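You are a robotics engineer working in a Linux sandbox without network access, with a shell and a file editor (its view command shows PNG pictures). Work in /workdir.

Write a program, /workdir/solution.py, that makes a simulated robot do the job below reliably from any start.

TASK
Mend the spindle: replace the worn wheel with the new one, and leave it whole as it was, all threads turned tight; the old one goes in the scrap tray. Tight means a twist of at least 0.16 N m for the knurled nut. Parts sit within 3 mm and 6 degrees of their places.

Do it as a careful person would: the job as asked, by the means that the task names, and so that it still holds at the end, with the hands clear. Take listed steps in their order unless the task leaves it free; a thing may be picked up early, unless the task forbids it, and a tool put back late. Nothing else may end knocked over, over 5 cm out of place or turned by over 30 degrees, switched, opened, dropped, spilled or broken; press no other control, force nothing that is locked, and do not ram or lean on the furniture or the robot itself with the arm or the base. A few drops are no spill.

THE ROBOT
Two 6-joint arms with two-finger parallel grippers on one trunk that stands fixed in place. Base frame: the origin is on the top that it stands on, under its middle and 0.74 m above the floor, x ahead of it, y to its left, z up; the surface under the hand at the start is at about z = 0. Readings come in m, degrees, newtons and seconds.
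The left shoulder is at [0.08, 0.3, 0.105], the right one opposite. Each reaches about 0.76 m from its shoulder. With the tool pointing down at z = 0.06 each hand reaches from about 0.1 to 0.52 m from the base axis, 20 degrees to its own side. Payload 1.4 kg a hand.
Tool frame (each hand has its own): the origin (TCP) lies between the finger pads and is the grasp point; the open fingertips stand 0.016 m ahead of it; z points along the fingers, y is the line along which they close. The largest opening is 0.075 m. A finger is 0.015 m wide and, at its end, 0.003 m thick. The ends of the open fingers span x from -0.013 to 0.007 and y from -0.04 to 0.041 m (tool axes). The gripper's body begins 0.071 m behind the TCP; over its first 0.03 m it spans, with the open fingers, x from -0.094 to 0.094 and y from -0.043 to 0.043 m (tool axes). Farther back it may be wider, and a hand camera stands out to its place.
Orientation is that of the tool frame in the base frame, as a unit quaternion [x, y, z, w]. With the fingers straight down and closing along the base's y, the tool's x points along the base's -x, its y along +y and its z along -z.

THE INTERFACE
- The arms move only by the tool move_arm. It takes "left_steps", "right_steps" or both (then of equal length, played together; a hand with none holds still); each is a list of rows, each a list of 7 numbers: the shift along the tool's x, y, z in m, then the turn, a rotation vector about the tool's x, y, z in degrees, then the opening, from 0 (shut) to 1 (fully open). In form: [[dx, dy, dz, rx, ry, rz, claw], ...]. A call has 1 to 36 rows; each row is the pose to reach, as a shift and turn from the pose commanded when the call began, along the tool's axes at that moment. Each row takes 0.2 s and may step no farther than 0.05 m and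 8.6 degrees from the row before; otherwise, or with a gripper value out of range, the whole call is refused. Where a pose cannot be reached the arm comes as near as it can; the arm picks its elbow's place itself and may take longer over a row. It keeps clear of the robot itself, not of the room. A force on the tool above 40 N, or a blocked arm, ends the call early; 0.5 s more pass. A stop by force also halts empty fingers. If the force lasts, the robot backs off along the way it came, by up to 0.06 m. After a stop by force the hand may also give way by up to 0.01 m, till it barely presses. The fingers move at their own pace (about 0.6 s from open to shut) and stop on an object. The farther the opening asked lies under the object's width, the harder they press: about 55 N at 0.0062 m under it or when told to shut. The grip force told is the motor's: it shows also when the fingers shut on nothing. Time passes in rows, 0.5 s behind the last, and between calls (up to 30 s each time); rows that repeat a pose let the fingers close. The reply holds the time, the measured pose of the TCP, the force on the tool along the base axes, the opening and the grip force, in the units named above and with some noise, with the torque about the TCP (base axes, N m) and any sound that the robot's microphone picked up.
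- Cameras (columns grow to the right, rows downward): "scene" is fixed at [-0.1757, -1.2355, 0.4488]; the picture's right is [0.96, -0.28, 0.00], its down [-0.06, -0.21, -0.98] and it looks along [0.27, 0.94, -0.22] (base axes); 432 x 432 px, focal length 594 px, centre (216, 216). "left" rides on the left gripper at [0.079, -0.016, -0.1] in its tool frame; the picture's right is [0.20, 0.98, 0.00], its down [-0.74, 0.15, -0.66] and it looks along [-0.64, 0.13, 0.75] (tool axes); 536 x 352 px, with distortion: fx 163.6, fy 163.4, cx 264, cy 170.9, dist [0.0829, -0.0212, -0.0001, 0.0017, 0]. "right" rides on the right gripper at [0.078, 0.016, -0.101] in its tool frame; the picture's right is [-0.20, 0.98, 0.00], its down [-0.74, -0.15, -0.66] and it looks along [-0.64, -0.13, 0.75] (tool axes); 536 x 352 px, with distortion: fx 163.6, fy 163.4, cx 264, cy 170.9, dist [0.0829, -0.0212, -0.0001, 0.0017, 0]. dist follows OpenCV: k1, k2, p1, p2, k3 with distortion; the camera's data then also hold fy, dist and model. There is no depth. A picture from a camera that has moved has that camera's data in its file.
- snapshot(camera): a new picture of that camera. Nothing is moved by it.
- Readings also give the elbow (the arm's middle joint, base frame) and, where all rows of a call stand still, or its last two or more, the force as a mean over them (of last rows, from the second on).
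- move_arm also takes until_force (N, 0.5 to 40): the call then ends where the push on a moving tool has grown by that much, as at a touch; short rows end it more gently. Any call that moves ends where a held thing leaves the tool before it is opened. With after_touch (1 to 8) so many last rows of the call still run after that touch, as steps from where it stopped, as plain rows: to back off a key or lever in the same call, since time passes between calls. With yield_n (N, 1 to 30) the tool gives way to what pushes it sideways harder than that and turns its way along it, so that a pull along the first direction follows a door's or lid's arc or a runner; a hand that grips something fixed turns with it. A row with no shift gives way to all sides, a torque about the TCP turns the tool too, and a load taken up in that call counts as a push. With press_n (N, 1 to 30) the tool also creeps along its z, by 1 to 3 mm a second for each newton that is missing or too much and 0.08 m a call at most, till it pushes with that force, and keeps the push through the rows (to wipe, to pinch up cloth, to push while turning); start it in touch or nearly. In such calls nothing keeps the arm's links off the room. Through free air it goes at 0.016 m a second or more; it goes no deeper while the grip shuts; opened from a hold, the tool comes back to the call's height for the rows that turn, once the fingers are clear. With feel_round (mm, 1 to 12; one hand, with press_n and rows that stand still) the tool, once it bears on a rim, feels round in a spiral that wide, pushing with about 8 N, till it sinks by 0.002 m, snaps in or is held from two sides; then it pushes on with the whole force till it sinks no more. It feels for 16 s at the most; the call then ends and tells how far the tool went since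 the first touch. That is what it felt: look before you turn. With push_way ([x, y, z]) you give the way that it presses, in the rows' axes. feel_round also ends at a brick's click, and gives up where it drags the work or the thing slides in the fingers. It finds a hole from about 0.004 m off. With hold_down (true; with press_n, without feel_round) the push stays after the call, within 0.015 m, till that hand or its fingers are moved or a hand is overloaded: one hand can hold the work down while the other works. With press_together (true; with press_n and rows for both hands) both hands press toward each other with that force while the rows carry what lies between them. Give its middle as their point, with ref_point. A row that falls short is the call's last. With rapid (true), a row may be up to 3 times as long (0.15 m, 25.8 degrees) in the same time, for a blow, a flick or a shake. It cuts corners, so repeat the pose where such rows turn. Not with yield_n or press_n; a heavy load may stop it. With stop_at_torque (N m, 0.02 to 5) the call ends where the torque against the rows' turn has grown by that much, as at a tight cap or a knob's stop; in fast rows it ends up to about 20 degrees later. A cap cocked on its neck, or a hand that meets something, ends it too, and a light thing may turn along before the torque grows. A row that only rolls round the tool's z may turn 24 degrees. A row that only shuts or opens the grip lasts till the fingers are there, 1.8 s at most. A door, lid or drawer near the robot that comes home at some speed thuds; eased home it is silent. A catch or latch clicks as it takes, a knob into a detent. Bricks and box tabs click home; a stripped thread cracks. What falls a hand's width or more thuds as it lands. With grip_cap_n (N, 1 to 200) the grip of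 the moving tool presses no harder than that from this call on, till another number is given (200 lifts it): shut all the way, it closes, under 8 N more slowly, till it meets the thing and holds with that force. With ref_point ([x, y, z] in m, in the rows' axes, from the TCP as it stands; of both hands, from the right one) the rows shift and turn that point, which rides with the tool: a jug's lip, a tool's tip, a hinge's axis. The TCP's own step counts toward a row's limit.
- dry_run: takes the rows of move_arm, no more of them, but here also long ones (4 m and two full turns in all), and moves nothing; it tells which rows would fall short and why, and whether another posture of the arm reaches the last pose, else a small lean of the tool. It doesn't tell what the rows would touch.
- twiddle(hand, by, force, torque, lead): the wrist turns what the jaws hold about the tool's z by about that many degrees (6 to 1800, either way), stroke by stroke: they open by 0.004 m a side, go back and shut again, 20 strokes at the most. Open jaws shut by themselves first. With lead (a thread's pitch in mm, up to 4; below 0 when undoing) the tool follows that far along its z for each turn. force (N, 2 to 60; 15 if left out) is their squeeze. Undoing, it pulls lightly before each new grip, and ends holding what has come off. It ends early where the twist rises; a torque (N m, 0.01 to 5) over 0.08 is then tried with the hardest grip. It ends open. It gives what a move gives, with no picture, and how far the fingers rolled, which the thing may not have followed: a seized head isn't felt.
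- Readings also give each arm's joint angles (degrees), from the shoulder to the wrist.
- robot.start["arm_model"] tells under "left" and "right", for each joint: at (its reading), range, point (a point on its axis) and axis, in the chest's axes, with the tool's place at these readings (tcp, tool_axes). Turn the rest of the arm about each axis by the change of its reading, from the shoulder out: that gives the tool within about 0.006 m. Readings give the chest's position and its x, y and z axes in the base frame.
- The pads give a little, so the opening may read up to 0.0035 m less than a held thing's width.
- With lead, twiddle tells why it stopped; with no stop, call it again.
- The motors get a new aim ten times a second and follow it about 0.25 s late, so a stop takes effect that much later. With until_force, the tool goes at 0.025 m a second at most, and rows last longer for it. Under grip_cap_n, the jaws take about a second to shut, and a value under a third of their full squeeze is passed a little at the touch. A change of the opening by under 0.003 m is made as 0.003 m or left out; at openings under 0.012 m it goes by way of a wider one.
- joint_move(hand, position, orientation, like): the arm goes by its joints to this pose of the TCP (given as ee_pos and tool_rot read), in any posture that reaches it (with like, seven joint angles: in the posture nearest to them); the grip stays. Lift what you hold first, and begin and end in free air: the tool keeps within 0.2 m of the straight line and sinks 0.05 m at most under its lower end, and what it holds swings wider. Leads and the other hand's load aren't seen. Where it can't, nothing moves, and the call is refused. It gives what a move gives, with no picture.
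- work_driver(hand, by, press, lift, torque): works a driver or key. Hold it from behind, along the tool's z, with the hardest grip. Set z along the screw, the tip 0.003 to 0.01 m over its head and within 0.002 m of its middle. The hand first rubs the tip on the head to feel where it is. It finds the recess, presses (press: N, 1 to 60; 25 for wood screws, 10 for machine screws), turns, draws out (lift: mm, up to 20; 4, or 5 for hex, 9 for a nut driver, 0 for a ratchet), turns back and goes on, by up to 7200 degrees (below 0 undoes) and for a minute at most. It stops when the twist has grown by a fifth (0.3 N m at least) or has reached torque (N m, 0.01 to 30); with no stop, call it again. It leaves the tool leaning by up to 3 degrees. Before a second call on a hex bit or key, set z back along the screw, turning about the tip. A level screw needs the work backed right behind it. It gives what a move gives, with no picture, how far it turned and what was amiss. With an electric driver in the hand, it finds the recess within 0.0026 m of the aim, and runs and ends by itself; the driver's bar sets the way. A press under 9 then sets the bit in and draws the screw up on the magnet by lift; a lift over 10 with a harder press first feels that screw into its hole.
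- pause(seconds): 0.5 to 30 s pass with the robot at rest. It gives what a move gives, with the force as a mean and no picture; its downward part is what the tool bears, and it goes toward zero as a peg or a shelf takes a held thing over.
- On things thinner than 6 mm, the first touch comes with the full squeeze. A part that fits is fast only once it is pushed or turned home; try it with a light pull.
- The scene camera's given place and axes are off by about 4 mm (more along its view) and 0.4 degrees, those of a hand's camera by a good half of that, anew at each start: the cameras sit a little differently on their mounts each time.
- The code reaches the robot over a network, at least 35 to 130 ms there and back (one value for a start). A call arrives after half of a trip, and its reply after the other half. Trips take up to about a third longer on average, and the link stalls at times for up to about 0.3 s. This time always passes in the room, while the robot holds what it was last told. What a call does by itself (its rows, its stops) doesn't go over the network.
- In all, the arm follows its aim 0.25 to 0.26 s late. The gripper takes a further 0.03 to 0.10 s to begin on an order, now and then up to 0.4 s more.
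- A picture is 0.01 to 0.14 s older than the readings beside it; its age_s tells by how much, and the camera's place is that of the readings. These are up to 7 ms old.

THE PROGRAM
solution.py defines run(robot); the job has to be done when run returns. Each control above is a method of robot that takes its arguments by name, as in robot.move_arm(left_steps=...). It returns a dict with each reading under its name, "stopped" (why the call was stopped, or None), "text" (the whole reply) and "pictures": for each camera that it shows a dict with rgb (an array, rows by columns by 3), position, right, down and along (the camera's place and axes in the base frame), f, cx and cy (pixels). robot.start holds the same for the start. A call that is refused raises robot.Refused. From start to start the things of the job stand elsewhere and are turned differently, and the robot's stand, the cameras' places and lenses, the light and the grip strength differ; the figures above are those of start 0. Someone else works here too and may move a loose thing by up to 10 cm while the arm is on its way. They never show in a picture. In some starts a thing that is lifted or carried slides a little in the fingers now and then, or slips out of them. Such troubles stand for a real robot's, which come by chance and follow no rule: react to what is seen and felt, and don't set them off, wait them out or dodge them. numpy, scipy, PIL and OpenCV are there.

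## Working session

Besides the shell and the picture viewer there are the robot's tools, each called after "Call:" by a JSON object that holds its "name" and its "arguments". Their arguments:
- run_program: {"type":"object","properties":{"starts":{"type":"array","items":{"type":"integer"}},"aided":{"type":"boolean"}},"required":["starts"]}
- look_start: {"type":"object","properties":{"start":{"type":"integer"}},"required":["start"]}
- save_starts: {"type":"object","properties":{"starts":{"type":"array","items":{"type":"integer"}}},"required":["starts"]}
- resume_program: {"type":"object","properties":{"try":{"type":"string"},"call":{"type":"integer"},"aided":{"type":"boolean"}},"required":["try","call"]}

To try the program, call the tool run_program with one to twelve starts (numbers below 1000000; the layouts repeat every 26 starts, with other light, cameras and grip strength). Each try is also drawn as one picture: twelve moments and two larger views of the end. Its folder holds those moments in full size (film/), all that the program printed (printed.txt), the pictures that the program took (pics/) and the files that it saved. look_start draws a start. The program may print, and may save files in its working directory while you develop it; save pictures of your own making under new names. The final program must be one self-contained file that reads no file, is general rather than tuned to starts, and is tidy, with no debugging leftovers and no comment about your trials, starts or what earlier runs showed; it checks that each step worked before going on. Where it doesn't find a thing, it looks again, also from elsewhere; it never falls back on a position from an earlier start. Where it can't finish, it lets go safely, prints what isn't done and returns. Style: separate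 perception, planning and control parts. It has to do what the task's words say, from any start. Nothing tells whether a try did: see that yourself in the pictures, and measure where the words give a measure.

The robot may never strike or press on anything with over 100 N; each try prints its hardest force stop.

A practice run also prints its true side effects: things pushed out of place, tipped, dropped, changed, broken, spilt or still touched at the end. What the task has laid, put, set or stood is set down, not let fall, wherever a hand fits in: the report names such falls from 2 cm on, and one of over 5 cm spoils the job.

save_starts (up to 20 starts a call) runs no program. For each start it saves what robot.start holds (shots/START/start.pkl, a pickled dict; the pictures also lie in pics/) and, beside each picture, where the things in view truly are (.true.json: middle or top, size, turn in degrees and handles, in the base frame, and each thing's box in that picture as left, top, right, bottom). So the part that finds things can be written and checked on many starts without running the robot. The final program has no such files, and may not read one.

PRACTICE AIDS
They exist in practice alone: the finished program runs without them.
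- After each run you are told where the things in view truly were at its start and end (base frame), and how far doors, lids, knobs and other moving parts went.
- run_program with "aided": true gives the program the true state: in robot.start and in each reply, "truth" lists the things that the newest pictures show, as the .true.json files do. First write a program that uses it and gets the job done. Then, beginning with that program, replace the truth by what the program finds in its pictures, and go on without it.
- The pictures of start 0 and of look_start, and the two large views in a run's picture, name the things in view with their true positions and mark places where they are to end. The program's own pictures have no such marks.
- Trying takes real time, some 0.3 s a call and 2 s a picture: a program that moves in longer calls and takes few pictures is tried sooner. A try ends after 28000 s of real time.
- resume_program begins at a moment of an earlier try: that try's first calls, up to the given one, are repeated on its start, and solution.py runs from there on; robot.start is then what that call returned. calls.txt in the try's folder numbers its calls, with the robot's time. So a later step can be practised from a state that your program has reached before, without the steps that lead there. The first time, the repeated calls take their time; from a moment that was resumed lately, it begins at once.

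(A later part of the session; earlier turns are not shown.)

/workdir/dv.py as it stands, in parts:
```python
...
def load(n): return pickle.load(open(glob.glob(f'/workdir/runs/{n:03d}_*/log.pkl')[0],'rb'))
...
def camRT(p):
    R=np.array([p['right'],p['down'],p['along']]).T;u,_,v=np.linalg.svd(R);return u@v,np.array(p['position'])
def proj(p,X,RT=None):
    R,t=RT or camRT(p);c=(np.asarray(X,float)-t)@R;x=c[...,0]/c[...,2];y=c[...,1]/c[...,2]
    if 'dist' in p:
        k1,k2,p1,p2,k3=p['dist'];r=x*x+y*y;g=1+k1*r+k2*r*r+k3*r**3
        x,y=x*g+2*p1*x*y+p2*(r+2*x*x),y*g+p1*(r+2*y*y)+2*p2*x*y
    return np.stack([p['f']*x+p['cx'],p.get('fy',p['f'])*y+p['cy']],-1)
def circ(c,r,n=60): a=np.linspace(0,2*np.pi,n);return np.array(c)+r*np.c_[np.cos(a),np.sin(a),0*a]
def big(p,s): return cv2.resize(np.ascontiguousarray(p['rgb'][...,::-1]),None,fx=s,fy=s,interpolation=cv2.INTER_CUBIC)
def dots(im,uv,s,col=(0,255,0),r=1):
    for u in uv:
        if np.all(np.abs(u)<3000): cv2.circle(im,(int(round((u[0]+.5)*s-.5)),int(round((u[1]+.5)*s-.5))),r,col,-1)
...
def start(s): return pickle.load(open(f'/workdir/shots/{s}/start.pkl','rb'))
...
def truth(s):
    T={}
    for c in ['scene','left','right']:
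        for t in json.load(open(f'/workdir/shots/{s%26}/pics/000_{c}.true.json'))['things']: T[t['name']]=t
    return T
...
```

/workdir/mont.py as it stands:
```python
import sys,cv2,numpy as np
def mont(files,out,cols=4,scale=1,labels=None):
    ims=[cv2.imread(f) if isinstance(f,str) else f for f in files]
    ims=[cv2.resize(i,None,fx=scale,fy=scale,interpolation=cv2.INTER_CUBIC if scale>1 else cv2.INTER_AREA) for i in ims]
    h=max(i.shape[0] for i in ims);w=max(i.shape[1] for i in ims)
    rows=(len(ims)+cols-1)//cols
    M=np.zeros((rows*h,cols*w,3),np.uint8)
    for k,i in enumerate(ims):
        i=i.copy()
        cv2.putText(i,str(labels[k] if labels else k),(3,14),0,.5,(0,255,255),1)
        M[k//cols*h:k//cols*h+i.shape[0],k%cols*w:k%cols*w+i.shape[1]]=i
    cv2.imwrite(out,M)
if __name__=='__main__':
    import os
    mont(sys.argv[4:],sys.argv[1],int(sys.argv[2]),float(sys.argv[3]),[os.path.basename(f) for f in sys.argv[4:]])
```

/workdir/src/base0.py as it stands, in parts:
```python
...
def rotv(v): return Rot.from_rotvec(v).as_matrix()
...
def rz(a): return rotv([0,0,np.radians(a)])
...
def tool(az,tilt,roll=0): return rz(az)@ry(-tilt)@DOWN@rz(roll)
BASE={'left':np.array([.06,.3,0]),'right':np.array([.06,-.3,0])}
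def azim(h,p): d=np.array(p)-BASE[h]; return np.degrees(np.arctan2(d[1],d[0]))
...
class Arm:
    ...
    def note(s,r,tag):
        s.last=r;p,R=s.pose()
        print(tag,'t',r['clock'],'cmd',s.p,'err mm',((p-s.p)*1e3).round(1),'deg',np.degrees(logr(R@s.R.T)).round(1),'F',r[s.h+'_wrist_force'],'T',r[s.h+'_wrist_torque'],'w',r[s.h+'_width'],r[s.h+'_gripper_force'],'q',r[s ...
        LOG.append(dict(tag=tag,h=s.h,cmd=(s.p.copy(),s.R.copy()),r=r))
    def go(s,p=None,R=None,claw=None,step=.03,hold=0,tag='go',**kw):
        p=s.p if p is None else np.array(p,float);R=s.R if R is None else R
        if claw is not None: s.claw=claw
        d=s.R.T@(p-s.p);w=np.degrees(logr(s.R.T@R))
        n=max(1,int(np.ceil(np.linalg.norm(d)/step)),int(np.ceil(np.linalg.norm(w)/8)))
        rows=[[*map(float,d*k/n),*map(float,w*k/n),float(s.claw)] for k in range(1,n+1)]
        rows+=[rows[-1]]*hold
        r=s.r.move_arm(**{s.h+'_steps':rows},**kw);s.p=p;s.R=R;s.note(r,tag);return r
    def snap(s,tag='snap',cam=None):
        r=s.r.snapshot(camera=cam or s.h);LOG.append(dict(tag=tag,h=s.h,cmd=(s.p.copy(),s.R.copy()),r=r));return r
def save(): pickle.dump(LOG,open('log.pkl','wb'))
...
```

```bash
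cd /workdir; python3 -c "
from dv import *
D={}
for s in range(32):
    st=start(s);T=truth(s);p=st['pictures']['scene'];S=np.array(T['wheel guard']['centre'])*[1,1,0]
    hsv=cv2.cvtColor(cv2.GaussianBlur(p['rgb'].astype(np.float32)/255,(0,0),.7),cv2.COLOR_RGB2HSV)
    def samp(X):
        uv=proj(p,X).round().astype(int).clip(0,431);return np.median(hsv[uv[:,1],uv[:,0]],0)
    for n,X in dict(guard=circ(S+[0,0,.15],.027),box=circ(S+[-.04,0,.064],.008),tray=circ(np.array(T['scrap tray']['centre']),.03)).items(): D.setdefault(n,[]).append(samp(X))
    for c in ('scene','left','right'):
        hsv=cv2.cvtColor(cv2.GaussianBlur(st['pictures'][c]['rgb'].astype(np.float32)/255,(0,0),1),cv2.COLOR_RGB2HSV)
        m=(abs(hsv[...,0]-155)<30)&(hsv[...,1]>.35);D.setdefault('table'+c,[]).append(np.median(hsv[m],0))
        m=(hsv[...,2]>.6)&(hsv[...,1]<.25);D.setdefault('white'+c,[]).append(np.median(st['pictures'][c]['rgb'][m]/st['pictures'][c]['rgb'][m][:,1:2],0))
        if c!='scene': D.setdefault('finger',[]).append(hsv[210,205])
        if c=='right':
            m=(abs((hsv[...,0]+180)%360-180)<10)&(hsv[...,1]>.55);m[80:]=0
            if m.sum()>500: x=hsv[m];x[:,0]=(x[:,0]+180)%360-180;D.setdefault('red',[]).append(np.median(x,0))
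np.set_printoptions(precision=2)
for n in D: print(n,*np.nanpercentile(D[n],[0,10,50,90,100],axis=0).T)
"
```

```text
guard [20.61 22.18 23.46 25.34 36.4 ] [0.45 0.69 0.8  0.86 0.9 ] [0.32 0.57 0.7  0.84 0.88]
box [ 56.08 155.67 197.99 207.28 214.18] [0.04 0.06 0.12 0.2  0.27] [0.27 0.35 0.43 0.53 0.6 ]
tray [ 31.44  42.58  48.68  52.25 276.76] [0.01 0.07 0.73 0.78 0.8 ] [0.27 0.46 0.65 0.86 0.95]
tablescene [152.72 155.75 159.51 165.37 167.52] [0.52 0.53 0.57 0.61 0.62] [0.25 0.27 0.29 0.34 0.36]
whitescene [0.94 0.98 1.01 1.06 1.07] [1. 1. 1. 1. 1.] [0.88 0.89 0.94 0.98 0.99]
tableleft [151.89 156.89 159.18 165.28 170.21] [0.52 0.53 0.55 0.58 0.59] [0.25 0.3  0.35 0.41 0.49]
whiteleft [0.96 0.97 1.01 1.05 1.07] [1. 1. 1. 1. 1.] [0.88 0.91 0.93 0.98 1.02]
finger [ 20.86  37.42  83.98 160.81 254.59] [0.01 0.06 0.12 0.22 0.58] [0.08 0.12 0.17 0.35 0.6 ]
tableright [152.3  155.09 159.81 164.18 167.46] [0.53 0.54 0.57 0.59 0.61] [0.23 0.26 0.3  0.34 0.43]
whiteright [0.97 0.99 1.03 1.07 1.09] [1. 1. 1. 1. 1.] [0.87 0.89 0.93 0.97 0.99]
red [1.51 2.74 4.37 5.39 6.13] [0.6  0.61 0.65 0.68 0.69] [0.4  0.43 0.56 0.65 0.72]<string>:13: RuntimeWarning: divide by zero encountered in divide
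<string>:13: RuntimeWarning: invalid value encountered in divide
```

```bash
cd /workdir; cat > src/p0_head.py <<'E'
"""Replace the worn wheel of the deburring spindle.

The file has five parts: geometry, models of the things, perception, planning and control.
Lengths are in metres and angles in degrees, unless a name or comment says otherwise.
"""
from collections import namedtuple
from functools import cached_property

import cv2
import numpy as np
from scipy.ndimage import gaussian_filter1d, maximum_filter1d
from scipy.spatial import ConvexHull
from scipy.spatial.transform import Rotation

# ======================================================================================
# Geometry
# ======================================================================================

EX, EY, EZ = np.eye(3)


def unit(v):
    return v / np.maximum(np.linalg.norm(v, axis=-1, keepdims=True), 1e-12)


def dot(a, b):
    return np.sum(a * b, axis=-1)


def wrap(angle):
    return (angle + 180) % 360 - 180


def heading(v):
    return np.degrees(np.arctan2(v[..., 1], v[..., 0]))


def radial(angle):
    a = np.radians(angle)
    return np.stack([np.cos(a), np.sin(a), 0 * a], axis=-1)


def turn(vector):
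    return Rotation.from_rotvec(vector, degrees=True).as_matrix()


def turn_of(matrix):
    return Rotation.from_matrix(matrix[:3, :3]).as_rotvec(degrees=True)


def pose(place=(0, 0, 0), axes=np.eye(3)):
    matrix = np.eye(4)
    matrix[:3, :3], matrix[:3, 3] = axes, place
    return matrix


def inverse(p):
    return pose(-p[:3, 3] @ p[:3, :3], p[:3, :3].T)


def apply(p, points):
    return np.asarray(points) @ p[:3, :3].T + p[:3, 3]


def motion(shift, rotation, pivot):
    """The rigid motion that turns about the pivot and then shifts."""
    axes = turn(rotation)
    return pose(np.add(shift, pivot) - axes @ pivot, axes)


def raised(p, height):
    return pose(height * EZ) @ p


def turn_onto(a, b):
    """The shortest rotation vector that takes the direction a to the direction b."""
    axis = np.cross(a, b)
    return unit(axis) * np.degrees(np.arctan2(np.linalg.norm(axis), a @ b))


def lean(p):
    return np.degrees(np.arccos(np.clip(p[2, 2], -1, 1)))


def apart(a, b):
    """The distance and the angle between two poses."""
    return np.linalg.norm(a[:3, 3] - b[:3, 3]), np.linalg.norm(turn_of(inverse(a) @ b))


def between(a, b, step, step_angle):
    """Poses on the straight way from a (left out) to b."""
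    distance, angle = apart(a, b)
    count = max(1, int(np.ceil(max(distance / step, angle / step_angle))))
    way = inverse(a) @ b
    rotation = turn_of(way)
    return [a @ pose(way[:3, 3] * s, turn(rotation * s)) for s in np.arange(1, count + 1) / count]


E
cat > src/p1_solids.py <<'E'
# ======================================================================================
# Models: the things as sets of simple solids
# ======================================================================================


def edge_rows(points, tangent, face_a, face_b):
    """Samples of an edge: the point, the edge's direction and the normals of its two faces."""
    return np.stack(np.broadcast_arrays(points, tangent, face_a, face_b), axis=1)


def spread(low, high, spacing):
    count = max(1, int(round(abs(high - low) / spacing)))
    return low + (high - low) * (np.arange(count) + 0.5) / count


def tube_crossings(eye, rays, radius):
    """Where rays enter and leave an endless upright tube; inf and -inf if they miss it."""
    a = dot(rays[:, :2], rays[:, :2]) + 1e-12
    b = rays[:, :2] @ eye[:2]
    root = b * b - a * (eye[:2] @ eye[:2] - radius ** 2)
    half = np.where(root > 0, np.sqrt(np.abs(root)), -np.inf)
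    return (-b - half) / a, (-b + half) / a


class Cylinder:
    """An upright cylinder with rounded rims. Its trust is the weight of its edges in a fit."""

    def __init__(self, colour, radius, low, high, fillet=0.0, at=(0, 0), trust=1.0):
        self.colour, self.radius, self.low, self.high = colour, radius, low, high
        self.fillet, self.centre, self.trust = fillet, np.array([*at, 0.0]), trust

    def rim(self, radius, z, outward, upward, spacing):
        out = radial(spread(-180, 180, np.degrees(spacing / radius)))
        return edge_rows(self.centre + radius * out + z * EZ, np.cross(EZ, out), outward * out, upward * EZ)

    def edges(self, eye, spacing):
        radius, low, high = self.radius - self.fillet, self.low + self.fillet, self.high - self.fillet
        rows = [self.rim(radius, high, 1, 1, spacing), self.rim(radius, low, 1, -1, spacing)]
        away = np.linalg.norm((eye - self.centre)[:2])
        if away > self.radius and high - low > spacing:
            for side in (-1, 1):
                out = radial(heading(eye - self.centre) + side * np.degrees(np.arccos(self.radius / away)))
                points = self.centre + radius * out + np.outer(spread(low, high, spacing), EZ)
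                across = 0.3 * np.cross(EZ, out)
                rows.append(edge_rows(points, EZ, out + across, out - across))
        return np.concatenate(rows)

    def hit(self, eye, rays):
        near, far = tube_crossings(eye - self.centre, rays, self.radius)
        ends = (np.array([[self.low], [self.high]]) - eye[2]) / (rays[:, 2] + 1e-12)
        near, far = np.maximum(near, ends.min(0)), np.minimum(far, ends.max(0))
        return np.where((near < far) & (near > 0), near, np.inf)


class Wall(Cylinder):
    """A piece of a thin tube, reaching `span` to either side of +x."""

    def __init__(self, colour, radius, bore, low, high, span):
        super().__init__(colour, radius, low, high)
        self.bore, self.span = bore, span

    def edges(self, eye, spacing):
        rows = np.concatenate([super().edges(eye, spacing), self.rim(self.bore, self.low, -1, -1, spacing)])
        rows = [rows[(np.abs(heading(rows[:, 0])) < self.span) & (rows[:, 0, 2] < self.high)]]
        heights = np.outer(spread(self.low, self.high, spacing), EZ)
        for side in (-1, 1):
            out = radial(side * self.span)
            for radius, outward in ((self.radius, 1), (self.bore, -1)):
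                rows.append(edge_rows(radius * out + heights, EZ, outward * out, side * np.cross(EZ, out)))
        return np.concatenate(rows)

    def hit(self, eye, rays):
        reach = np.array(tube_crossings(eye, rays, self.radius) + tube_crossings(eye, rays, self.bore))
        points = eye + np.clip(reach, -9, 9)[..., None] * rays
        on_wall = (np.abs(heading(points)) < self.span) & (points[..., 2] > self.low) & (points[..., 2] < self.high)
        return np.where(on_wall & (reach > 0), reach, np.inf).min(0)


class Hull:
    """A convex solid that only hides what lies behind it."""

    def __init__(self, corners):
        self.planes = ConvexHull(corners).equations

    def hit(self, eye, rays):
        slope = rays @ self.planes[:, :3].T + 1e-12
        reach = -(self.planes[:, :3] @ eye + self.planes[:, 3]) / slope
        near = np.where(slope < 0, reach, -np.inf).max(1)
        far = np.where(slope > 0, reach, np.inf).min(1)
        return np.where((near < far) & (near > 0), near, np.inf)


class Box(Hull):
    """A box round the z axis with rounded edges."""

    def __init__(self, colour, half_x, half_y, low, high, fillet=0.0, trust=1.0):
        self.colour, self.fillet, self.trust = colour, fillet, trust
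        self.centre, self.half = (low + high) / 2 * EZ, np.array([half_x, half_y, (high - low) / 2])
        super().__init__(self.centre + self.half * (2 * np.array(list(np.ndindex(2, 2, 2))) - 1))

    def edges(self, eye, spacing):
        core, rows = self.half - self.fillet, []
        for along, a, b in ((EX, EY, EZ), (EY, EZ, EX), (EZ, EX, EY)):
            line = np.outer(spread(-core @ along, core @ along, spacing), along)
            for face_a, face_b in ((a, b), (a, -b), (-a, b), (-a, -b)):
                rows.append(edge_rows(self.centre + core * (face_a + face_b) + line, along, face_a, face_b))
        return np.concatenate(rows)


E
cat > src/p3_vision.py <<'E'
# ======================================================================================
# Perception
# ======================================================================================

# Colour classes: the middle and half width of the hue, then the ranges of saturation and value.
COLOURS = {
    "table": (160, 28, 0.33, 2.0, 0.04, 2.0),
    "housing": (200, 75, -1.0, 0.34, 0.12, 2.0),
    "orange": (22, 11, 0.55, 2.0, 0.12, 2.0),
    "red": (0, 13, 0.42, 2.0, 0.10, 2.0),
    "yellow": (52, 11, 0.50, 2.0, 0.15, 2.0),
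    "brass": (56, 26, 0.42, 2.0, 0.10, 2.0),
    "steel": (0, 999, -1.0, 0.33, 0.20, 2.0),
    "white": (0, 999, -1.0, 0.30, 0.45, 2.0),
    "dark": (0, 999, -1.0, 0.36, -1.0, 0.33),
}
TABLE_RGB = np.array([0.145, 0.33, 0.268])


def within(value, low, high, softness):
    return np.clip(0.5 + np.minimum(value - low, high - value) / softness, 0, 1)


def colour_share(hsv, name):
    hue, width, s_low, s_high, v_low, v_high = COLOURS[name]
    return (within(wrap(hsv[..., 0] - hue), -width, width, 6) * within(hsv[..., 1], s_low, s_high, 0.12)
            * within(hsv[..., 2], v_low, v_high, 0.06))


class Picture:
    """A camera picture with its lens and its given place, colour-balanced on the table top."""

    def __init__(self, data):
        self.raw = np.asarray(data["rgb"], np.float32) / 255
        self.size = np.array(self.raw.shape[1::-1])
        self.focal = np.array([data["f"], data.get("fy", data["f"])])
        self.centre = np.array([data["cx"], data["cy"]])
        self.dist = np.array(data.get("dist", np.zeros(5)), float)
        axes = Rotation.from_matrix(np.column_stack([data["right"], data["down"], data["along"]]))
        self.given = pose(data["position"], axes.as_matrix())
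        self.shares = {}

    @cached_property
    def rgb(self):
        table = colour_share(cv2.cvtColor(self.raw, cv2.COLOR_RGB2HSV), "table") > 0.9
        if table.sum() < 2000:
            return self.raw
        gain = TABLE_RGB / np.median(self.raw[table], axis=0)
        return self.raw * np.float32(np.clip(gain / gain[1], 0.92, 1.08) * np.clip(gain[1], 0.75, 1.35))

    @cached_property
    def hsv(self):
        return cv2.cvtColor(cv2.GaussianBlur(self.rgb, (0, 0), 0.7), cv2.COLOR_RGB2HSV)

    def share(self, colour):
        """How far each pixel has that colour, from 0 to 1."""
        if colour not in self.shares:
            self.shares[colour] = np.float32(colour_share(self.hsv, colour))
        return self.shares[colour]

    def project(self, points):
        """Pixels of points in the camera's frame; far outside the picture for those out of sight."""
        k1, k2, p1, p2, k3 = self.dist
        depth = np.maximum(points[..., 2], 1e-6)
        x, y = points[..., 0] / depth, points[..., 1] / depth
        r = x * x + y * y
        gain = 1 + r * (k1 + r * (k2 + r * k3))
        flat = np.stack([x * gain + 2 * p1 * x * y + p2 * (r + 2 * x * x),
                         y * gain + 2 * p2 * x * y + p1 * (r + 2 * y * y)], axis=-1)
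        return np.where((r < 4)[..., None], flat * self.focal + self.centre, -999.0)

    def rays(self, pixels):
        flat = (np.reshape(pixels, (-1, 1, 2)) - self.centre) / self.focal
        flat = cv2.undistortPointsIter(flat, np.eye(3), self.dist, None, None, (cv2.TERM_CRITERIA_COUNT, 20, 0))
        return unit(np.column_stack([flat[:, 0], np.ones(len(flat))]))

    def shows(self, pixels, margin=0):
        return np.all((pixels >= margin) & (pixels <= self.size - 1 - margin), axis=-1)


def sample(image, pixels):
    return cv2.remap(image, np.float32(pixels), None, cv2.INTER_LINEAR, borderMode=cv2.BORDER_REPLICATE)


# Visible edge samples of a model; an empty colour marks an edge with the same colour on both sides.
Outline = namedtuple("Outline", "points tangents normals colours weights")
# A thing's pose in the camera's frame, the share of its outline that was met, and in how many samples.
Fit = namedtuple("Fit", "seen support count")


def outline(picture, solids, seen, screens=()):
    """The edges of the solids that show at the pose `seen`. Screens are (solids, pose) that may hide them."""
    eye = inverse(seen)[:3, 3]
    spacing = 2.0 * np.linalg.norm(eye - 0.3 * eye[2] * EZ) / picture.focal[0]
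    rows = [solid.edges(eye, spacing) for solid in solids]
    owner = np.repeat(np.arange(len(solids)), [len(r) for r in rows])
    points, tangents, face_a, face_b = np.concatenate(rows).transpose(1, 0, 2)
    view = unit(eye - points)
    facing = np.sort([dot(face_a, view), dot(face_b, view)], axis=0)
    crease = facing[0] > 0
    normals = unit(np.cross(tangents, view))
    normals *= np.where(dot(normals, face_a + face_b) < 0, -1, 1)[:, None]
    fillet = np.array([solid.fillet for solid in solids])[owner, None]
    points = points + fillet * np.where(crease[:, None], unit(face_a + face_b), normals)

    reach = np.linalg.norm(points - eye, axis=1)
    beside = 1.6 * reach / picture.focal[0]
    colours = np.array([solid.colour for solid in solids])
    keep = (facing[1] > 0) & picture.shows(picture.project(apply(seen, points)), 3)
    for side in (-1, 1):
        rays = unit(points + side * beside[:, None] * normals - eye)
        hits = np.array([solid.hit(eye, rays) for solid in solids])
        own = np.flatnonzero(crease | (side < 0))
        hits[owner[own], own] = np.where(hits[owner[own], own] < reach[own] - 0.03, 0, reach[own])
        keep &= hits.min(0) > reach - 3 * beside
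        for screen, screen_seen in screens:
            into = inverse(screen_seen) @ seen
            for solid in screen:
                keep &= solid.hit(apply(into, eye), rays @ into[:3, :3].T) > reach
    plain = crease | (np.isfinite(hits.min(0)) & (colours[hits.argmin(0)] == colours[owner]))
    weights = np.array([solid.trust for solid in solids])[owner] * np.where(plain, 0.15, 1.0)
    keep &= weights > 0
    return Outline(points[keep], tangents[keep], normals[keep], np.where(plain, "", colours[owner])[keep],
                   weights[keep])


class EdgeScan:
    """Picture profiles across an outline, and how the outline moves with the thing's pose."""

    STEP = 0.5

    def __init__(self, picture, edges, seen, pivot, reach):
        def pixels_of(points):
            return picture.project(apply(seen, points))

        self.picture, self.edges = picture, edges
        self.pixels = pixels_of(edges.points)
        slopes = np.stack([pixels_of(edges.points + 1e-5 * axis) - self.pixels for axis in np.eye(3)], axis=2) / 1e-5
        self.along = unit(dot(slopes, edges.tangents[:, None]))
        across = self.along[:, ::-1] * [1, -1]
        self.across = across * np.sign(dot(across, dot(slopes, edges.normals[:, None])))[:, None]
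        by_shift = np.einsum("ni,nij->nj", self.across, slopes)
        self.jacobian = np.hstack([by_shift, np.radians(np.cross(edges.points - pivot, by_shift))])
        self.offsets = np.arange(-reach, reach + 0.01, self.STEP)

    def profiles(self, image, rows=slice(None)):
        line = self.pixels[rows, None] + self.offsets[:, None] * self.across[rows, None]
        return sum(sample(image, line + shift * self.along[rows, None]) for shift in (-1, 0, 1)) / 3

    def colour_steps(self):
        """For each sample and offset: how clearly the edge's colour ends there."""
        steps = np.zeros((len(self.pixels), len(self.offsets)))
        for colour in set(self.edges.colours) - {""}:
            rows = self.edges.colours == colour
            share = self.profiles(self.picture.share(colour), rows)
            steps[rows, 4:-4] = np.maximum(share[:, :-8] - share[:, 8:], 0)
        return steps

    def nearest_edges(self, window):
        """The offset of the best picture edge at each sample, and how far it is believed."""
        rgb = self.profiles(self.picture.rgb)
        slope = gaussian_filter1d(rgb, 1.3, axis=1, order=1, mode="nearest") / self.STEP
        coloured = self.edges.colours != ""
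        shade = unit(rgb[:, np.abs(self.offsets + 2.5) < 0.6].mean(1))[:, None] * coloured[:, None, None]
        strength = np.linalg.norm(slope - 0.65 * dot(slope, shade)[..., None] * shade, axis=2)
        belief = np.where(coloured[:, None], np.clip(2.5 * self.colour_steps() - 0.25, 0, 1), 1)
        belief = belief * np.clip(strength / 0.015 - 0.4, 0, 1)
        peak = (strength >= maximum_filter1d(strength, 3, axis=1)) & (np.abs(self.offsets) <= 2 * window)
        best = np.argmax(peak * belief * np.sqrt(strength) * np.exp(-0.5 * (self.offsets / window) ** 2), axis=1)
        rows = np.arange(len(best))
        before, at, after = (strength[rows, best + k] for k in (-1, 0, 1))
        fine = np.clip(0.5 * (after - before) / np.maximum(2 * at - before - after, 1e-9), -1, 1)
        return self.offsets[best] + fine * self.STEP, (peak * belief)[rows, best]


def coarse_search(scan, doubt):
    """The change of pose, within about `doubt`, that best lays the outline on the colour borders."""
    rows = np.flatnonzero(scan.edges.colours != "")
    rows = rows[::max(1, len(rows) // 150)]
    steps, jacobian = scan.colour_steps()[rows] * scan.edges.weights[rows, None], scan.jacobian[rows] * doubt
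    random = np.random.default_rng(0)
    mean, cover = np.zeros(6), np.eye(6)
    for blur in (4, 3, 2, 1.5, 1, 0.7):
        soft = gaussian_filter1d(steps, blur / scan.STEP, axis=1, mode="constant") * np.hypot(1, 0.6 * blur)
        soft[:, [0, -1]] = 0
        tries = mean + random.standard_normal((1200, 6)) @ np.linalg.cholesky(cover).T
        column = np.rint((tries @ jacobian.T - scan.offsets[0]) / scan.STEP).astype(int)
        score = soft[np.arange(len(rows)), np.clip(column, 0, soft.shape[1] - 1)].mean(1) - 0.004 * dot(tries, tries)
        best = tries[np.argsort(score)[-50:]]
        mean, cover = best[-15:].mean(0), 1.3 * np.cov(best.T) + 1e-4 * np.eye(6)
    return mean * doubt


def fit_outline(picture, edges_at, guess, doubt, pivot):
    """Fit a pose to the picture. `doubt` is the guess's spread: three shifts and three turns about the pivot."""
    doubt, pivot, seen = np.asarray(doubt, float), np.asarray(pivot, float), guess
    for window in (None, 2.0, 1.5, 1.0, 0.8, 0.8):
        edges = edges_at(seen)
        coloured = edges.colours != ""
        if coloured.sum() < 8:
            return Fit(guess, 0.0, 0)
        scan = EdgeScan(picture, edges, seen, pivot, 7 if window else 40)
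        if window is None:
            change = coarse_search(scan, doubt)
        else:
            offsets, belief = scan.nearest_edges(window)
            so_far = inverse(guess) @ seen
            so_far = np.concatenate([apply(so_far, pivot) - pivot, turn_of(so_far)])
            change = np.zeros(6)
            for _ in range(4):
                miss = offsets - scan.jacobian @ change
                weighted = scan.jacobian.T * (belief * edges.weights / (1 + (2 * miss / window) ** 2) / 0.6 ** 2)
                change = np.linalg.solve(weighted @ scan.jacobian + np.diag(doubt ** -2),
                                         weighted @ offsets - so_far / doubt ** 2)
        seen = seen @ motion(change[:3], change[3:], pivot)
    met = (belief > 0.3) & (np.abs(miss) < 0.8)
    return Fit(seen, np.average(met[coloured], weights=edges.weights[coloured]), int(met[coloured].sum()))


def fit_model(picture, solids, guess, doubt, pivot=(0, 0, 0), screens=()):
    return fit_outline(picture, lambda seen: outline(picture, solids, seen, screens), guess, doubt, pivot)


E
cat > dm.py <<'E'
from dv import *
for f in ('p0_head','p1_solids','p3_vision'): exec(open(f'/workdir/src/{f}.py').read())
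MOUNT={'right':pose([.0783,.0163,-.101],rotv([-0.5148,-0.6325,1.6895])),'left':pose([.0783,-.0163,-.101],rotv([-0.6,-0.4876,1.3038]))}
Q=dict(bx=.06,by=.07,bz=.064,bf=.003,fx=.06,fy=.09,fz=.004,
 gr=.039,gz0=.147,gz1=.151,gf=.001,wr=.039,wb=.036,wz=.064,ws=120,kr=.012,kz=.169,kf=.0015,ex=.013,ey=.05,er=.009,ez0=.064,ez1=.078,
 pr=.004,pz=.082,Wr=.027,Wf=.002,Fr=.019,Fz=.005,Hr=.012,Nr=.017,Nf=.001,Nz=.013,Or=.027,Of=.002,Lr=.0125,Br=.006)
def housing(q): return [Box('housing',q['bx'],q['by'],-.01,q['bz'],q['bf']),Box('housing',q['fx'],q['fy'],0,q['fz'],.0005,trust=.6)]+[Cylinder('steel',q['pr'],.06,q['pz'],.001,(q['ex'],s*q['ey']),trust=0) for s in(-1,1)]
def guard(q): return [Cylinder('orange',q['gr'],q['gz0'],q['gz1'],q['gf']),Wall('orange',q['wr'],q['wb'],q['wz'],q['gz0']+.001,q['ws']),Cylinder('dark',q['kr'],q['gz1']-q['kf'],q['kz'],q['kf'],trust=.5)]+[Cylinder('orange',q['er'],q['ez0'],q['ez1'],.0005,(q['ex'],s*q['ey'])) for s in(-1,1)]
def worn(q,z=.074): return [Cylinder('dark',q['Or'],z,z+.032,q['Of'])]
def flange(q,z=.106): return [Cylinder('steel',q['Fr'],z,z+q['Fz'],.0005),Cylinder('steel',q['Hr'],z+q['Fz'],z+.014,.0005)]
def nut(q,z=.12): return [Cylinder('brass',q['Nr'],z,z+q['Nz'],q['Nf'])]
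def fingers(w):
    return [Hull([(x,s*(w/2+y),z) for x,y,z in [(.007,-.001,.017),(.007,.003,.017),(-.004,-.001,.017),(-.004,.003,.017),(.007,-.001,-.07),(.007,.026,-.07),(.007,.026,-.045),(-.07,-.001,-.07),(-.07,.026,-.07)]]) for s in(-1,1)]+[Hull([(x,y,z) for x in(-.095,.007) for y in(-.05,.05) for z in(-.062,-.1)])]
def overlay(p,items,s=3):
    im=big(p,s);P=Picture(p)
    for solids,seen,screens in items:
        E=outline(P,solids,seen,screens) if isinstance(solids,list) else solids
        if not len(E.points): continue
        sc=EdgeScan(P,E,seen,np.zeros(3),7);o,b=sc.nearest_edges(.8);ok=(b>.3)&(abs(o)<.8);c=E.colours!=''
        dots(im,sc.pixels[ok&c],s,(0,255,0));dots(im,sc.pixels[~ok&c],s,(0,0,255));dots(im,sc.pixels[~c],s,(255,255,0),0)
    return im
def frames(L):
    w={'left':.075,'right':.075};out=[]
    for e in L:
        for h in w: w[h]=e['r'].get(h+'_width',w[h])
        for c,p in e['r'].get('pictures',{}).items(): out.append(dict(p=p,c=c,w=w.get(c),e=e))
    return out
def bundle(obs,q,names,rounds=4,sig=None):
    """obs: dicts with P, model(q), seen, screens"""
    from scipy.spatial import cKDTree
    for it in range(rounds):
        H=np.diag([1/(30 if n=='ws' else .01)**2 for n in names]);g=np.zeros(len(names));res=[]
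        for o in obs:
            P=o['P'];E=outline(P,o['model'](q),o['seen'],o['screens']);sc=EdgeScan(P,E,o['seen'],np.zeros(3),7)
            win=2 if it<rounds//2 else .8
            off,b=sc.nearest_edges(win);w=b*E.weights/(1+(2*off/win)**2)/.3**2;Jq=[]
            for n in names:
                d=.02 if n=='ws' else 1e-5
                E2=outline(P,o['model']({**q,n:q[n]+d}),o['seen'],o['screens']);dd,i=cKDTree(E2.points).query(E.points)
                Jq.append(np.where(dd<1e-4,dot(E2.points[i]-E.points,sc.jacobian[:,:3])/d,0))
            Jq=np.array(Jq).T;J=sc.jacobian;A=np.linalg.inv((J.T*w)@J+np.diag(np.array([.01]*3+[3]*3)**-2.));B=(J.T*w)@Jq;gp=(J.T*w)@off
            H+=(Jq.T*w)@Jq-B.T@A@B;g+=(Jq.T*w)@off-B.T@A@gp;o['s']=(A,B,gp);res+=list(off[(b>.3)&(E.colours!='')])
        dq=np.linalg.solve(H,g)
        for n,d in zip(names,dq): q[n]+=d
        for o in obs: A,B,gp=o['s'];c=A@(gp-B@dq);o['seen']=o['seen']@motion(c[:3],c[3:],np.zeros(3))
    print('mad',np.median(np.abs(res)),' '.join(f'{n}={q[n]*(1 if n=="ws" else 1e3):.2f}({s*(1 if n=="ws" else 1e3):.2f})' for n,s in zip(names,np.sqrt(np.diag(np.linalg.inv(H))))))
E
cat > t1.py <<'E'
from dm import *
F=frames(load(4));H=pose([.2,-.07,0]);out=[];obs=[]
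for k in [4,5,6,7,8,9,17,18,19,20,21,22,23]:
    f=F[k];P=Picture(f['p']);m=(lambda q:housing(q)+guard(q)) if k<10 else (lambda q:housing(q)+worn(q)+flange(q)+nut(q))
    scr=[(fingers(f['w']),inverse(MOUNT['right']))];tl=P.given@inverse(MOUNT['right']);t0=time.time()
    r=fit_model(P,m(Q),inverse(P.given)@H,[.008]*3+[3]*3,tl[:3,3]-H[:3,3],scr)
    obs.append(dict(P=P,model=m,seen=r.seen,screens=scr,f=f,k=k,tl=tl,r=r,t=time.time()-t0))
bundle(obs,Q,'bx by bf fx fy fz gz0 gz1 gf wr wb ws kr kz ex ey er ez0 ez1 Or Of Fr Fz Nr Nz'.split(),8)
for o in obs:
    tt=H@inverse(o['seen'])@inverse(MOUNT['right']);tl=o['tl']
    print(o['k'],round(o['r'].support,2),o['r'].count,((tt-tl)[:3,3]*1e3).round(1),turn_of(tt@inverse(tl)).round(2),round(o['t'],2))
    if o['k'] in(4,6,9,17,18,22): out.append(overlay(o['f']['p'],[(o['model'](Q),o['seen'],o['screens'])])[:560,450:1080])
mont(out,'v/a.png',3)
E
python3 t1.py
```

```text
mad 0.1544274240732193 bx=59.49(0.08) by=69.18(0.09) bf=2.02(0.15) fx=60.76(0.09) fy=90.64(0.12) fz=9.10(0.20) gz0=144.71(0.21) gz1=147.58(0.19) gf=0.50(0.22) wr=38.35(0.05) wb=36.09(0.11) ws=122.33(0.07) kr=12.73(0.07) kz=168.42(0.21) ex=16.17(0.09) ey=49.54(0.07) er=8.92(0.04) ez0=64.89(0.24) ez1=78.56(0.25) Or=26.63(0.04) Of=1.42(0.12) Fr=18.58(0.05) Fz=3.85(0.10) Nr=16.58(0.03) Nz=13.13(0.06)
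4 0.65 166 [-8.4  1.7 -1.2] [ 0.09  0.71 -1.7 ] 0.11
5 0.62 151 [-8.7 -0.4 -3.1] [-0.2   0.72 -1.71] 0.09
6 0.48 148 [-7.6  3.  -1.1] [-0.14  0.24 -1.68] 0.09
7 0.76 216 [-8.1 -4.5 -3.8] [-0.64  0.69 -1.94] 0.1
8 0.61 159 [-9.8 -0.4 -3.8] [-0.22  1.02 -0.98] 0.1
9 0.51 144 [-9.8 -1.  -3.7] [-0.27  0.98 -0.99] 0.09
17 0.69 187 [-8.6 -1.4 -3.1] [-0.05  0.39 -1.81] 0.09
18 0.7 190 [-7.5  3.3 -2.8] [-0.39  0.16 -1.5 ] 0.11
19 0.8 246 [-8.1 -5.1 -3.7] [-0.4   0.55 -2.15] 0.1
20 0.77 196 [-10.7  -2.8  -5.4] [ 0.29  0.39 -0.5 ] 0.09
21 0.67 198 [-10.2  -2.8  -5.3] [ 0.14  0.49 -0.45] 0.1
22 0.71 207 [-8.9 -2.6 -5.8] [ 0.05  1.14 -1.13] 0.1
23 0.67 209 [-7.5 -1.2 -3.2] [-0.11  0.08 -1.99] 0.09
```

View /workdir/v/a.png

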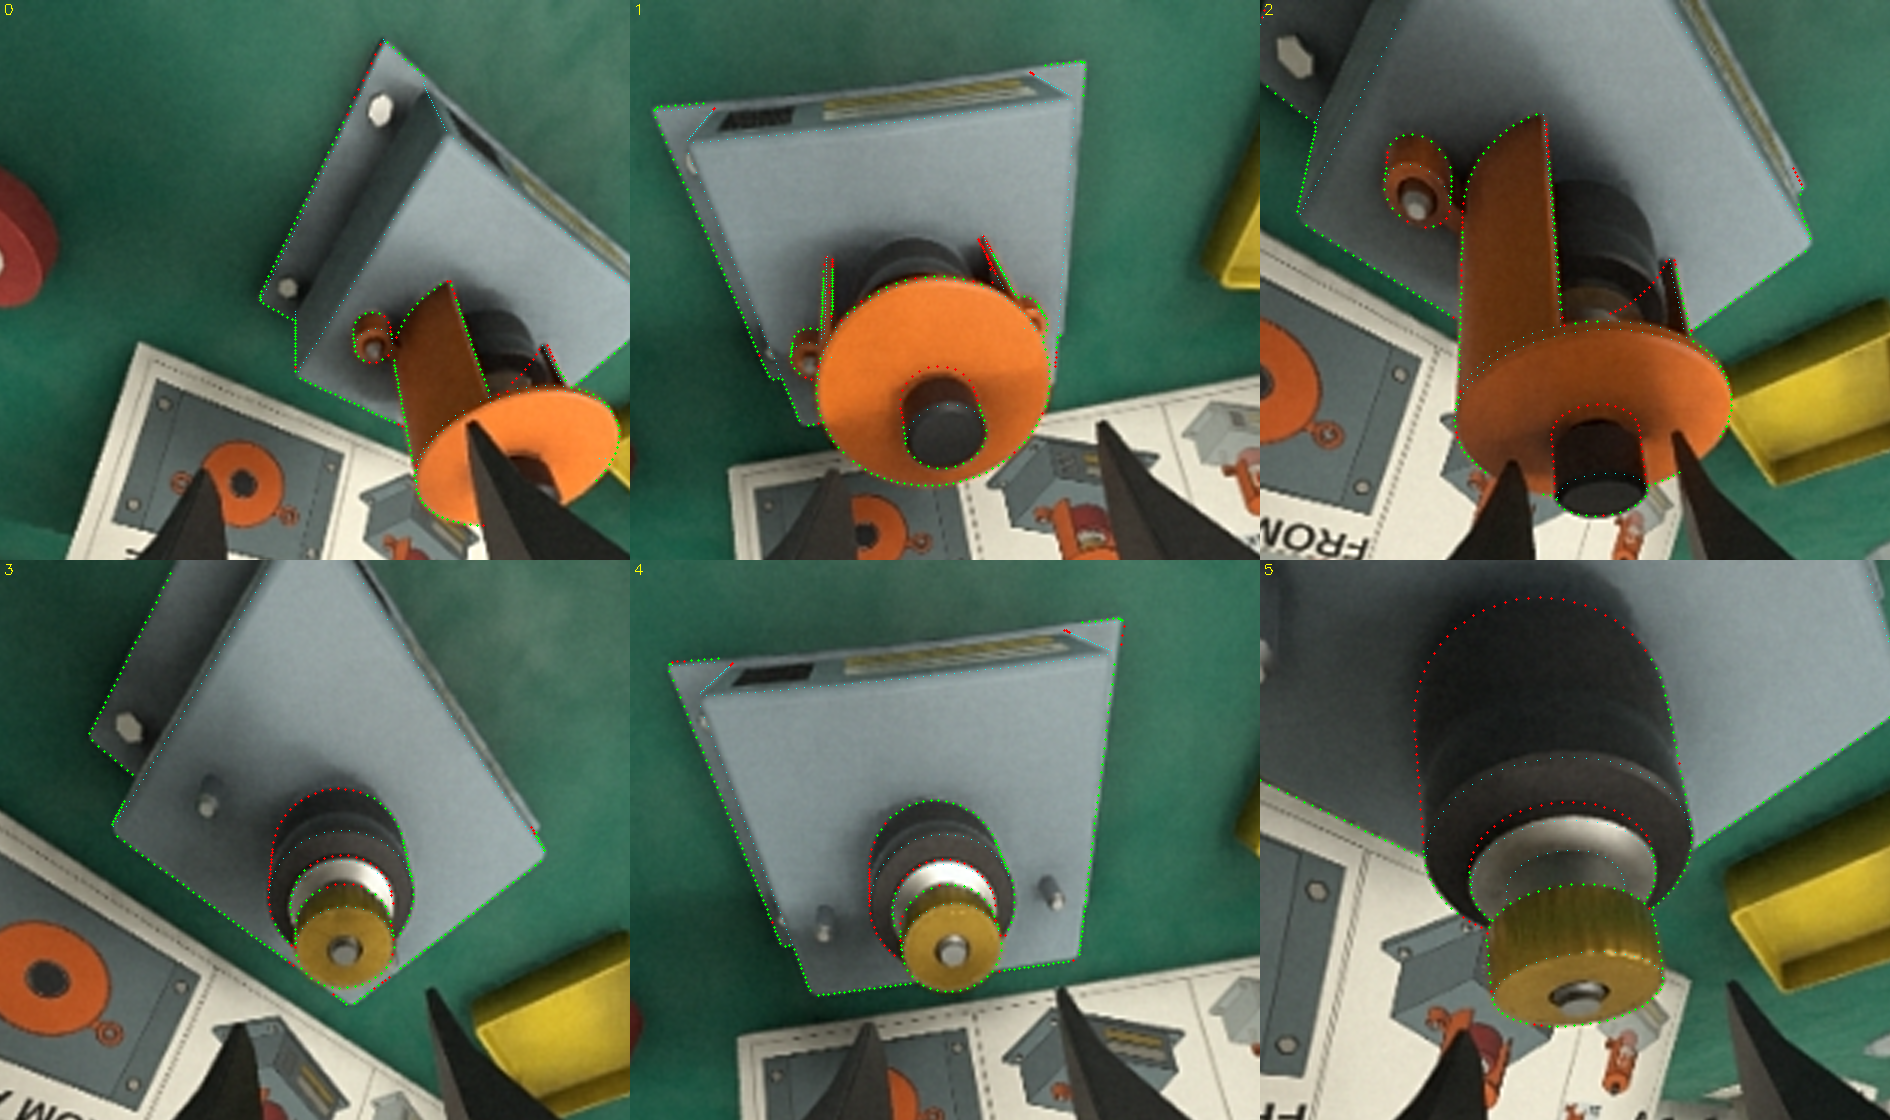

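```bash
cd /workdir; cat > t2.py <<'E'
from dm import *
one=np.array([[(5,2,13),(5,6,-8)],[(5,8,-16),(5,19,-40)],[(-12,1,-2),(-40,3,-38)]],float)
SEG=np.concatenate([one*[1,-1,1]-[0,37.5,0],one+[0,37.5,0]])/1e3
SEG[1,1,1]=-.0595;SEG[4,1,1]=.0555
OUT=np.array([-1,-1,1,1,1,-1])
s_=np.linspace(0,1,16)
def fedges(seen):
    X=(SEG[:,:1]+s_[:,None]*(SEG[:,1:]-SEG[:,:1])).reshape(-1,3);T=np.repeat(unit(SEG[:,1]-SEG[:,0]),16,0)
    return Outline(X,T,np.repeat(OUT,16)[:,None]*EY,np.array(['dark']*len(X)),np.ones(len(X)))
obs=[]
for s in range(32):
    for h in('left','right'):
        p=start(s)['pictures'][h];obs.append(dict(p=p,P=Picture(p),h=h,s=s))
for it in range(7):
    acc=[]
    for o in obs:
        M=MOUNT[o['h']]
        r=fit_outline(o['P'],fedges,inverse(M),[.003]*3+[.25]*3,M[:3,3]);o['r']=r;o['d']=np.r_[(inverse(r.seen)-M)[:3,3]*1e3,turn_of(inverse(r.seen)@inverse(M))]
        sc=EdgeScan(o['P'],fedges(r.seen),r.seen,np.zeros(3),9);off,b=sc.nearest_edges(3 if it<3 else 1);acc.append((sc.jacobian[:,:3],off,b))
    J,off,b=[np.array(x) for x in zip(*acc)]
    for k in range(6):
        sl=slice(16*k,16*k+16);A=np.concatenate([J[:,sl,:2]*(1-s_)[:,None],J[:,sl,:2]*s_[:,None]],2).reshape(-1,4);y=off[:,sl].ravel();w=b[:,sl].ravel()/(1+(y/(2 if it<3 else .5))**2)
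        SEG[k,:,:2]+=np.linalg.solve((A.T*w)@A+np.eye(4)/.003**2,(A.T*w)@y).reshape(2,2)
    D=np.array([o['d'] for o in obs]);SEG-=np.mean(D[:,:3],0)/1e3
    print(np.median(abs(off[b>.3])),D[::2].mean(0).round(2),D[1::2].mean(0).round(2),D.std(0).round(2))
print((SEG*1e3).round(1).tolist());print([round(float(o['r'].support),2) for o in obs]);print(obs[3]['d'])
pickle.dump(SEG,open('seg.pkl','wb'))
obs.sort(key=lambda o:o['r'].support)
mont([overlay(o['p'],[(fedges(0),o['r'].seen,())],2)[250:520,260:820] for o in obs[:4]+obs[-2:]],'v/a.png',3)
E
python3 t2.py
```

```text
0.6209991797804832 [  2.35  -0.17 -12.18   0.02  -0.29  -0.03] [  3.3    0.64 -12.39  -0.06  -0.2    0.07] [2.23 1.53 3.97 0.08 0.1  0.07]
0.2234380766749382 [-0.25 -0.14 -1.93  0.09 -0.19 -0.04] [ 0.88  0.62 -1.17  0.08 -0.31  0.01] [2.11 1.46 1.9  0.06 0.08 0.05]
0.14767073094844818 [-0.97 -0.04 -0.9   0.23  0.01 -0.01] [ 0.17  0.36  0.12  0.11 -0.08 -0.02] [2.08 1.4  1.96 0.09 0.08 0.04]
0.13312553614377975 [-0.55 -0.41 -0.4   0.12 -0.   -0.03] [ 0.44  0.17  0.53  0.09 -0.01 -0.02] [2.07 1.42 1.94 0.07 0.06 0.05]
0.1250353530049324 [-0.49 -0.33 -0.42  0.08 -0.   -0.02] [ 0.48  0.25  0.44  0.06  0.   -0.02] [2.07 1.42 1.93 0.07 0.06 0.05]
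0.12238005548715591 [-0.48 -0.3  -0.4   0.06 -0.   -0.01] [ 0.48  0.27  0.42  0.04  0.01 -0.02] [2.07 1.42 1.92 0.07 0.06 0.05]
0.12160032615065575 [-0.48 -0.3  -0.39  0.04 -0.   -0.  ] [ 0.47  0.27  0.4   0.03  0.01 -0.01] [2.07 1.42 1.92 0.07 0.06 0.05]
[[[5.9, -38.5, 27.1], [6.3, -42.4, 6.1]], [[5.7, -43.6, -1.9], [8.3, -48.3, -25.9]], [[-13.4, -38.8, 12.1], [-44.5, -40.5, -23.9]], [[2.0, 40.7, 27.1], [2.4, 44.5, 6.1]], [[2.3, 45.2, -1.9], [1.8, 55.2, -25.9]], [[-13.0, 37.8, 12.1], [-46.1, 39.9, -23.9]]]
[0.83, 0.78, 0.81, 0.88, 0.84, 0.9, 0.84, 0.89, 0.83, 0.89, 0.84, 0.88, 0.82, 0.86, 0.82, 0.86, 0.84, 0.85, 0.84, 0.71, 0.81, 0.9, 0.84, 0.86, 0.84, 0.77, 0.85, 0.88, 0.84, 0.79, 0.85, 0.85, 0.84, 0.82, 0.86, 0.85, 0.84, 0.89, 0.76, 0.85, 0.8, 0.89, 0.85, 0.88, 0.83, 0.77, 0.83, 0.82, 0.86, 0.5, 0.84, 0.8, 0.82, 0.78, 0.78, 0.89, 0.84, 0.89, 0.81, 0.89, 0.84, 0.88, 0.83, 0.88]
[ 2.8426  2.1353 -1.2231 -0.0572 -0.0425 -0.0473]
```

View /workdir/v/a.png

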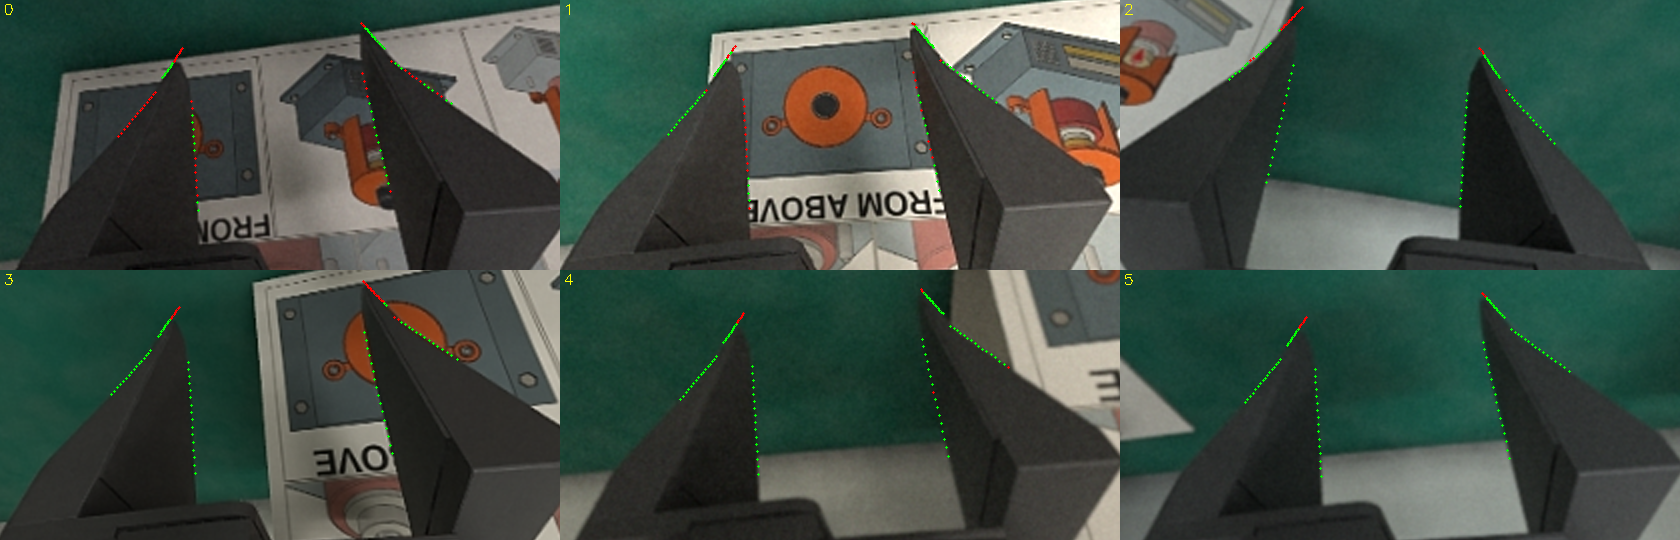

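```bash
cd /workdir; python3 - <<'E'
s=open('t2.py').read()
s=s.replace("OUT=","""Z=np.array([[13,3],[-8,-40],[3,-35],[13,3],[-8,-40],[3,-35]])/1e3
def slide(S): return S[:,:1]+((Z-S[:,:1,2])/(S[:,1:,2]-S[:,:1,2]))[...,None]*(S[:,1:]-S[:,:1])
SEG=slide(pickle.load(open('seg.pkl','rb')))
OUT=""").replace("SEG-=np.mean(D[:,:3],0)/1e3","SEG=slide(SEG-np.mean(D[:,:3],0)/1e3)").replace("'seg.pkl','wb'","'seg2.pkl','wb'")
open('t2.py','w').write(s)
E
python3 t2.py | tail -4
```

```text
0.07255773991346359 [-0.45 -0.31 -0.42  0.02  0.01 -0.  ] [ 0.47  0.3   0.45  0.02  0.02 -0.01] [2.05 1.4  1.95 0.09 0.09 0.07]
[[[6.3, -41.2, 13.0], [6.2, -43.0, 3.0]], [[7.4, -42.9, -8.0], [7.4, -55.7, -40.0]], [[-21.2, -39.0, 3.0], [-55.0, -41.4, -35.0]], [[2.4, 43.2, 13.0], [2.2, 45.2, 3.0]], [[1.9, 47.8, -8.0], [2.0, 61.1, -40.0]], [[-21.8, 38.3, 3.0], [-55.6, 40.6, -35.0]]]
[0.96, 0.83, 0.95, 0.99, 0.96, 0.93, 0.98, 0.97, 0.97, 0.99, 0.97, 0.98, 0.97, 0.95, 0.97, 0.92, 0.97, 0.9, 0.97, 0.83, 0.86, 0.98, 0.97, 0.98, 0.97, 0.91, 0.97, 0.95, 0.96, 0.94, 0.97, 0.98, 0.97, 0.93, 0.97, 0.97, 0.97, 0.93, 0.9, 0.96, 0.8, 0.99, 0.98, 0.99, 0.97, 0.88, 0.97, 0.92, 0.97, 0.66, 0.96, 0.9, 0.97, 0.85, 0.96, 0.98, 0.96, 0.97, 0.96, 0.92, 0.96, 0.98, 0.97, 0.95]
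[ 2.8822  2.0626 -1.1341 -0.093  -0.0434 -0.0497]
```

```bash
cd /workdir; cat > src/e4.py <<'E'
def run(robot):
  t0=time.time()
  for h in ('right','left'):
    a=Arm(robot,h);sg=1 if h=='left' else -1
    S=np.array([t['centre'] for t in robot.start['truth'] if t['name']=='wheel guard'][0])*[1,1,0];az=azim(h,S)
    a.go(a.p*[1,1,0]+[-.02,0,.22],tool(0,25));a.go([.24,.3*sg,.24],tool(0,20));a.snap()
    a.go(BASE[h]+rz(-45*sg)@[.18,0,.24],tool(-45*sg,20));a.snap()
    a.go(BASE[h]+rz(-75*sg)@[.18,0,.24],tool(-75*sg,20));a.snap()
    if np.linalg.norm(S-BASE[h])<.33:
        R=tool(az,20);a.go(S+[0,0,.21],R);p=a.snap()['pictures'][h]
        for k in range(3):
            a.note(robot.pause(seconds=.5*(1+k)),'pause');P,RR=a.pose();p=a.snap()['pictures'][h];print(RR.T@(p['position']-P))
        for d in ([1,0,0],[1,0,0],[-1,0,0],[-1,0,0],[0,0,1],[0,0,1],[0,0,1],[0,0,-1],[0,0,-1]):
            a.go(a.p+np.array(d)*1e-3,tag=str(d))
    a.go([.24,.3*sg,.24],tool(0,20))
    a.go(BASE[h]+rz(45*sg)@[.18,0,.24],tool(45*sg,20));a.snap()
  a.snap(cam='scene')
  save();print(time.time()-t0,t0)
E
cat src/base0.py src/e4.py > solution.py
```

```text
(no output)
```

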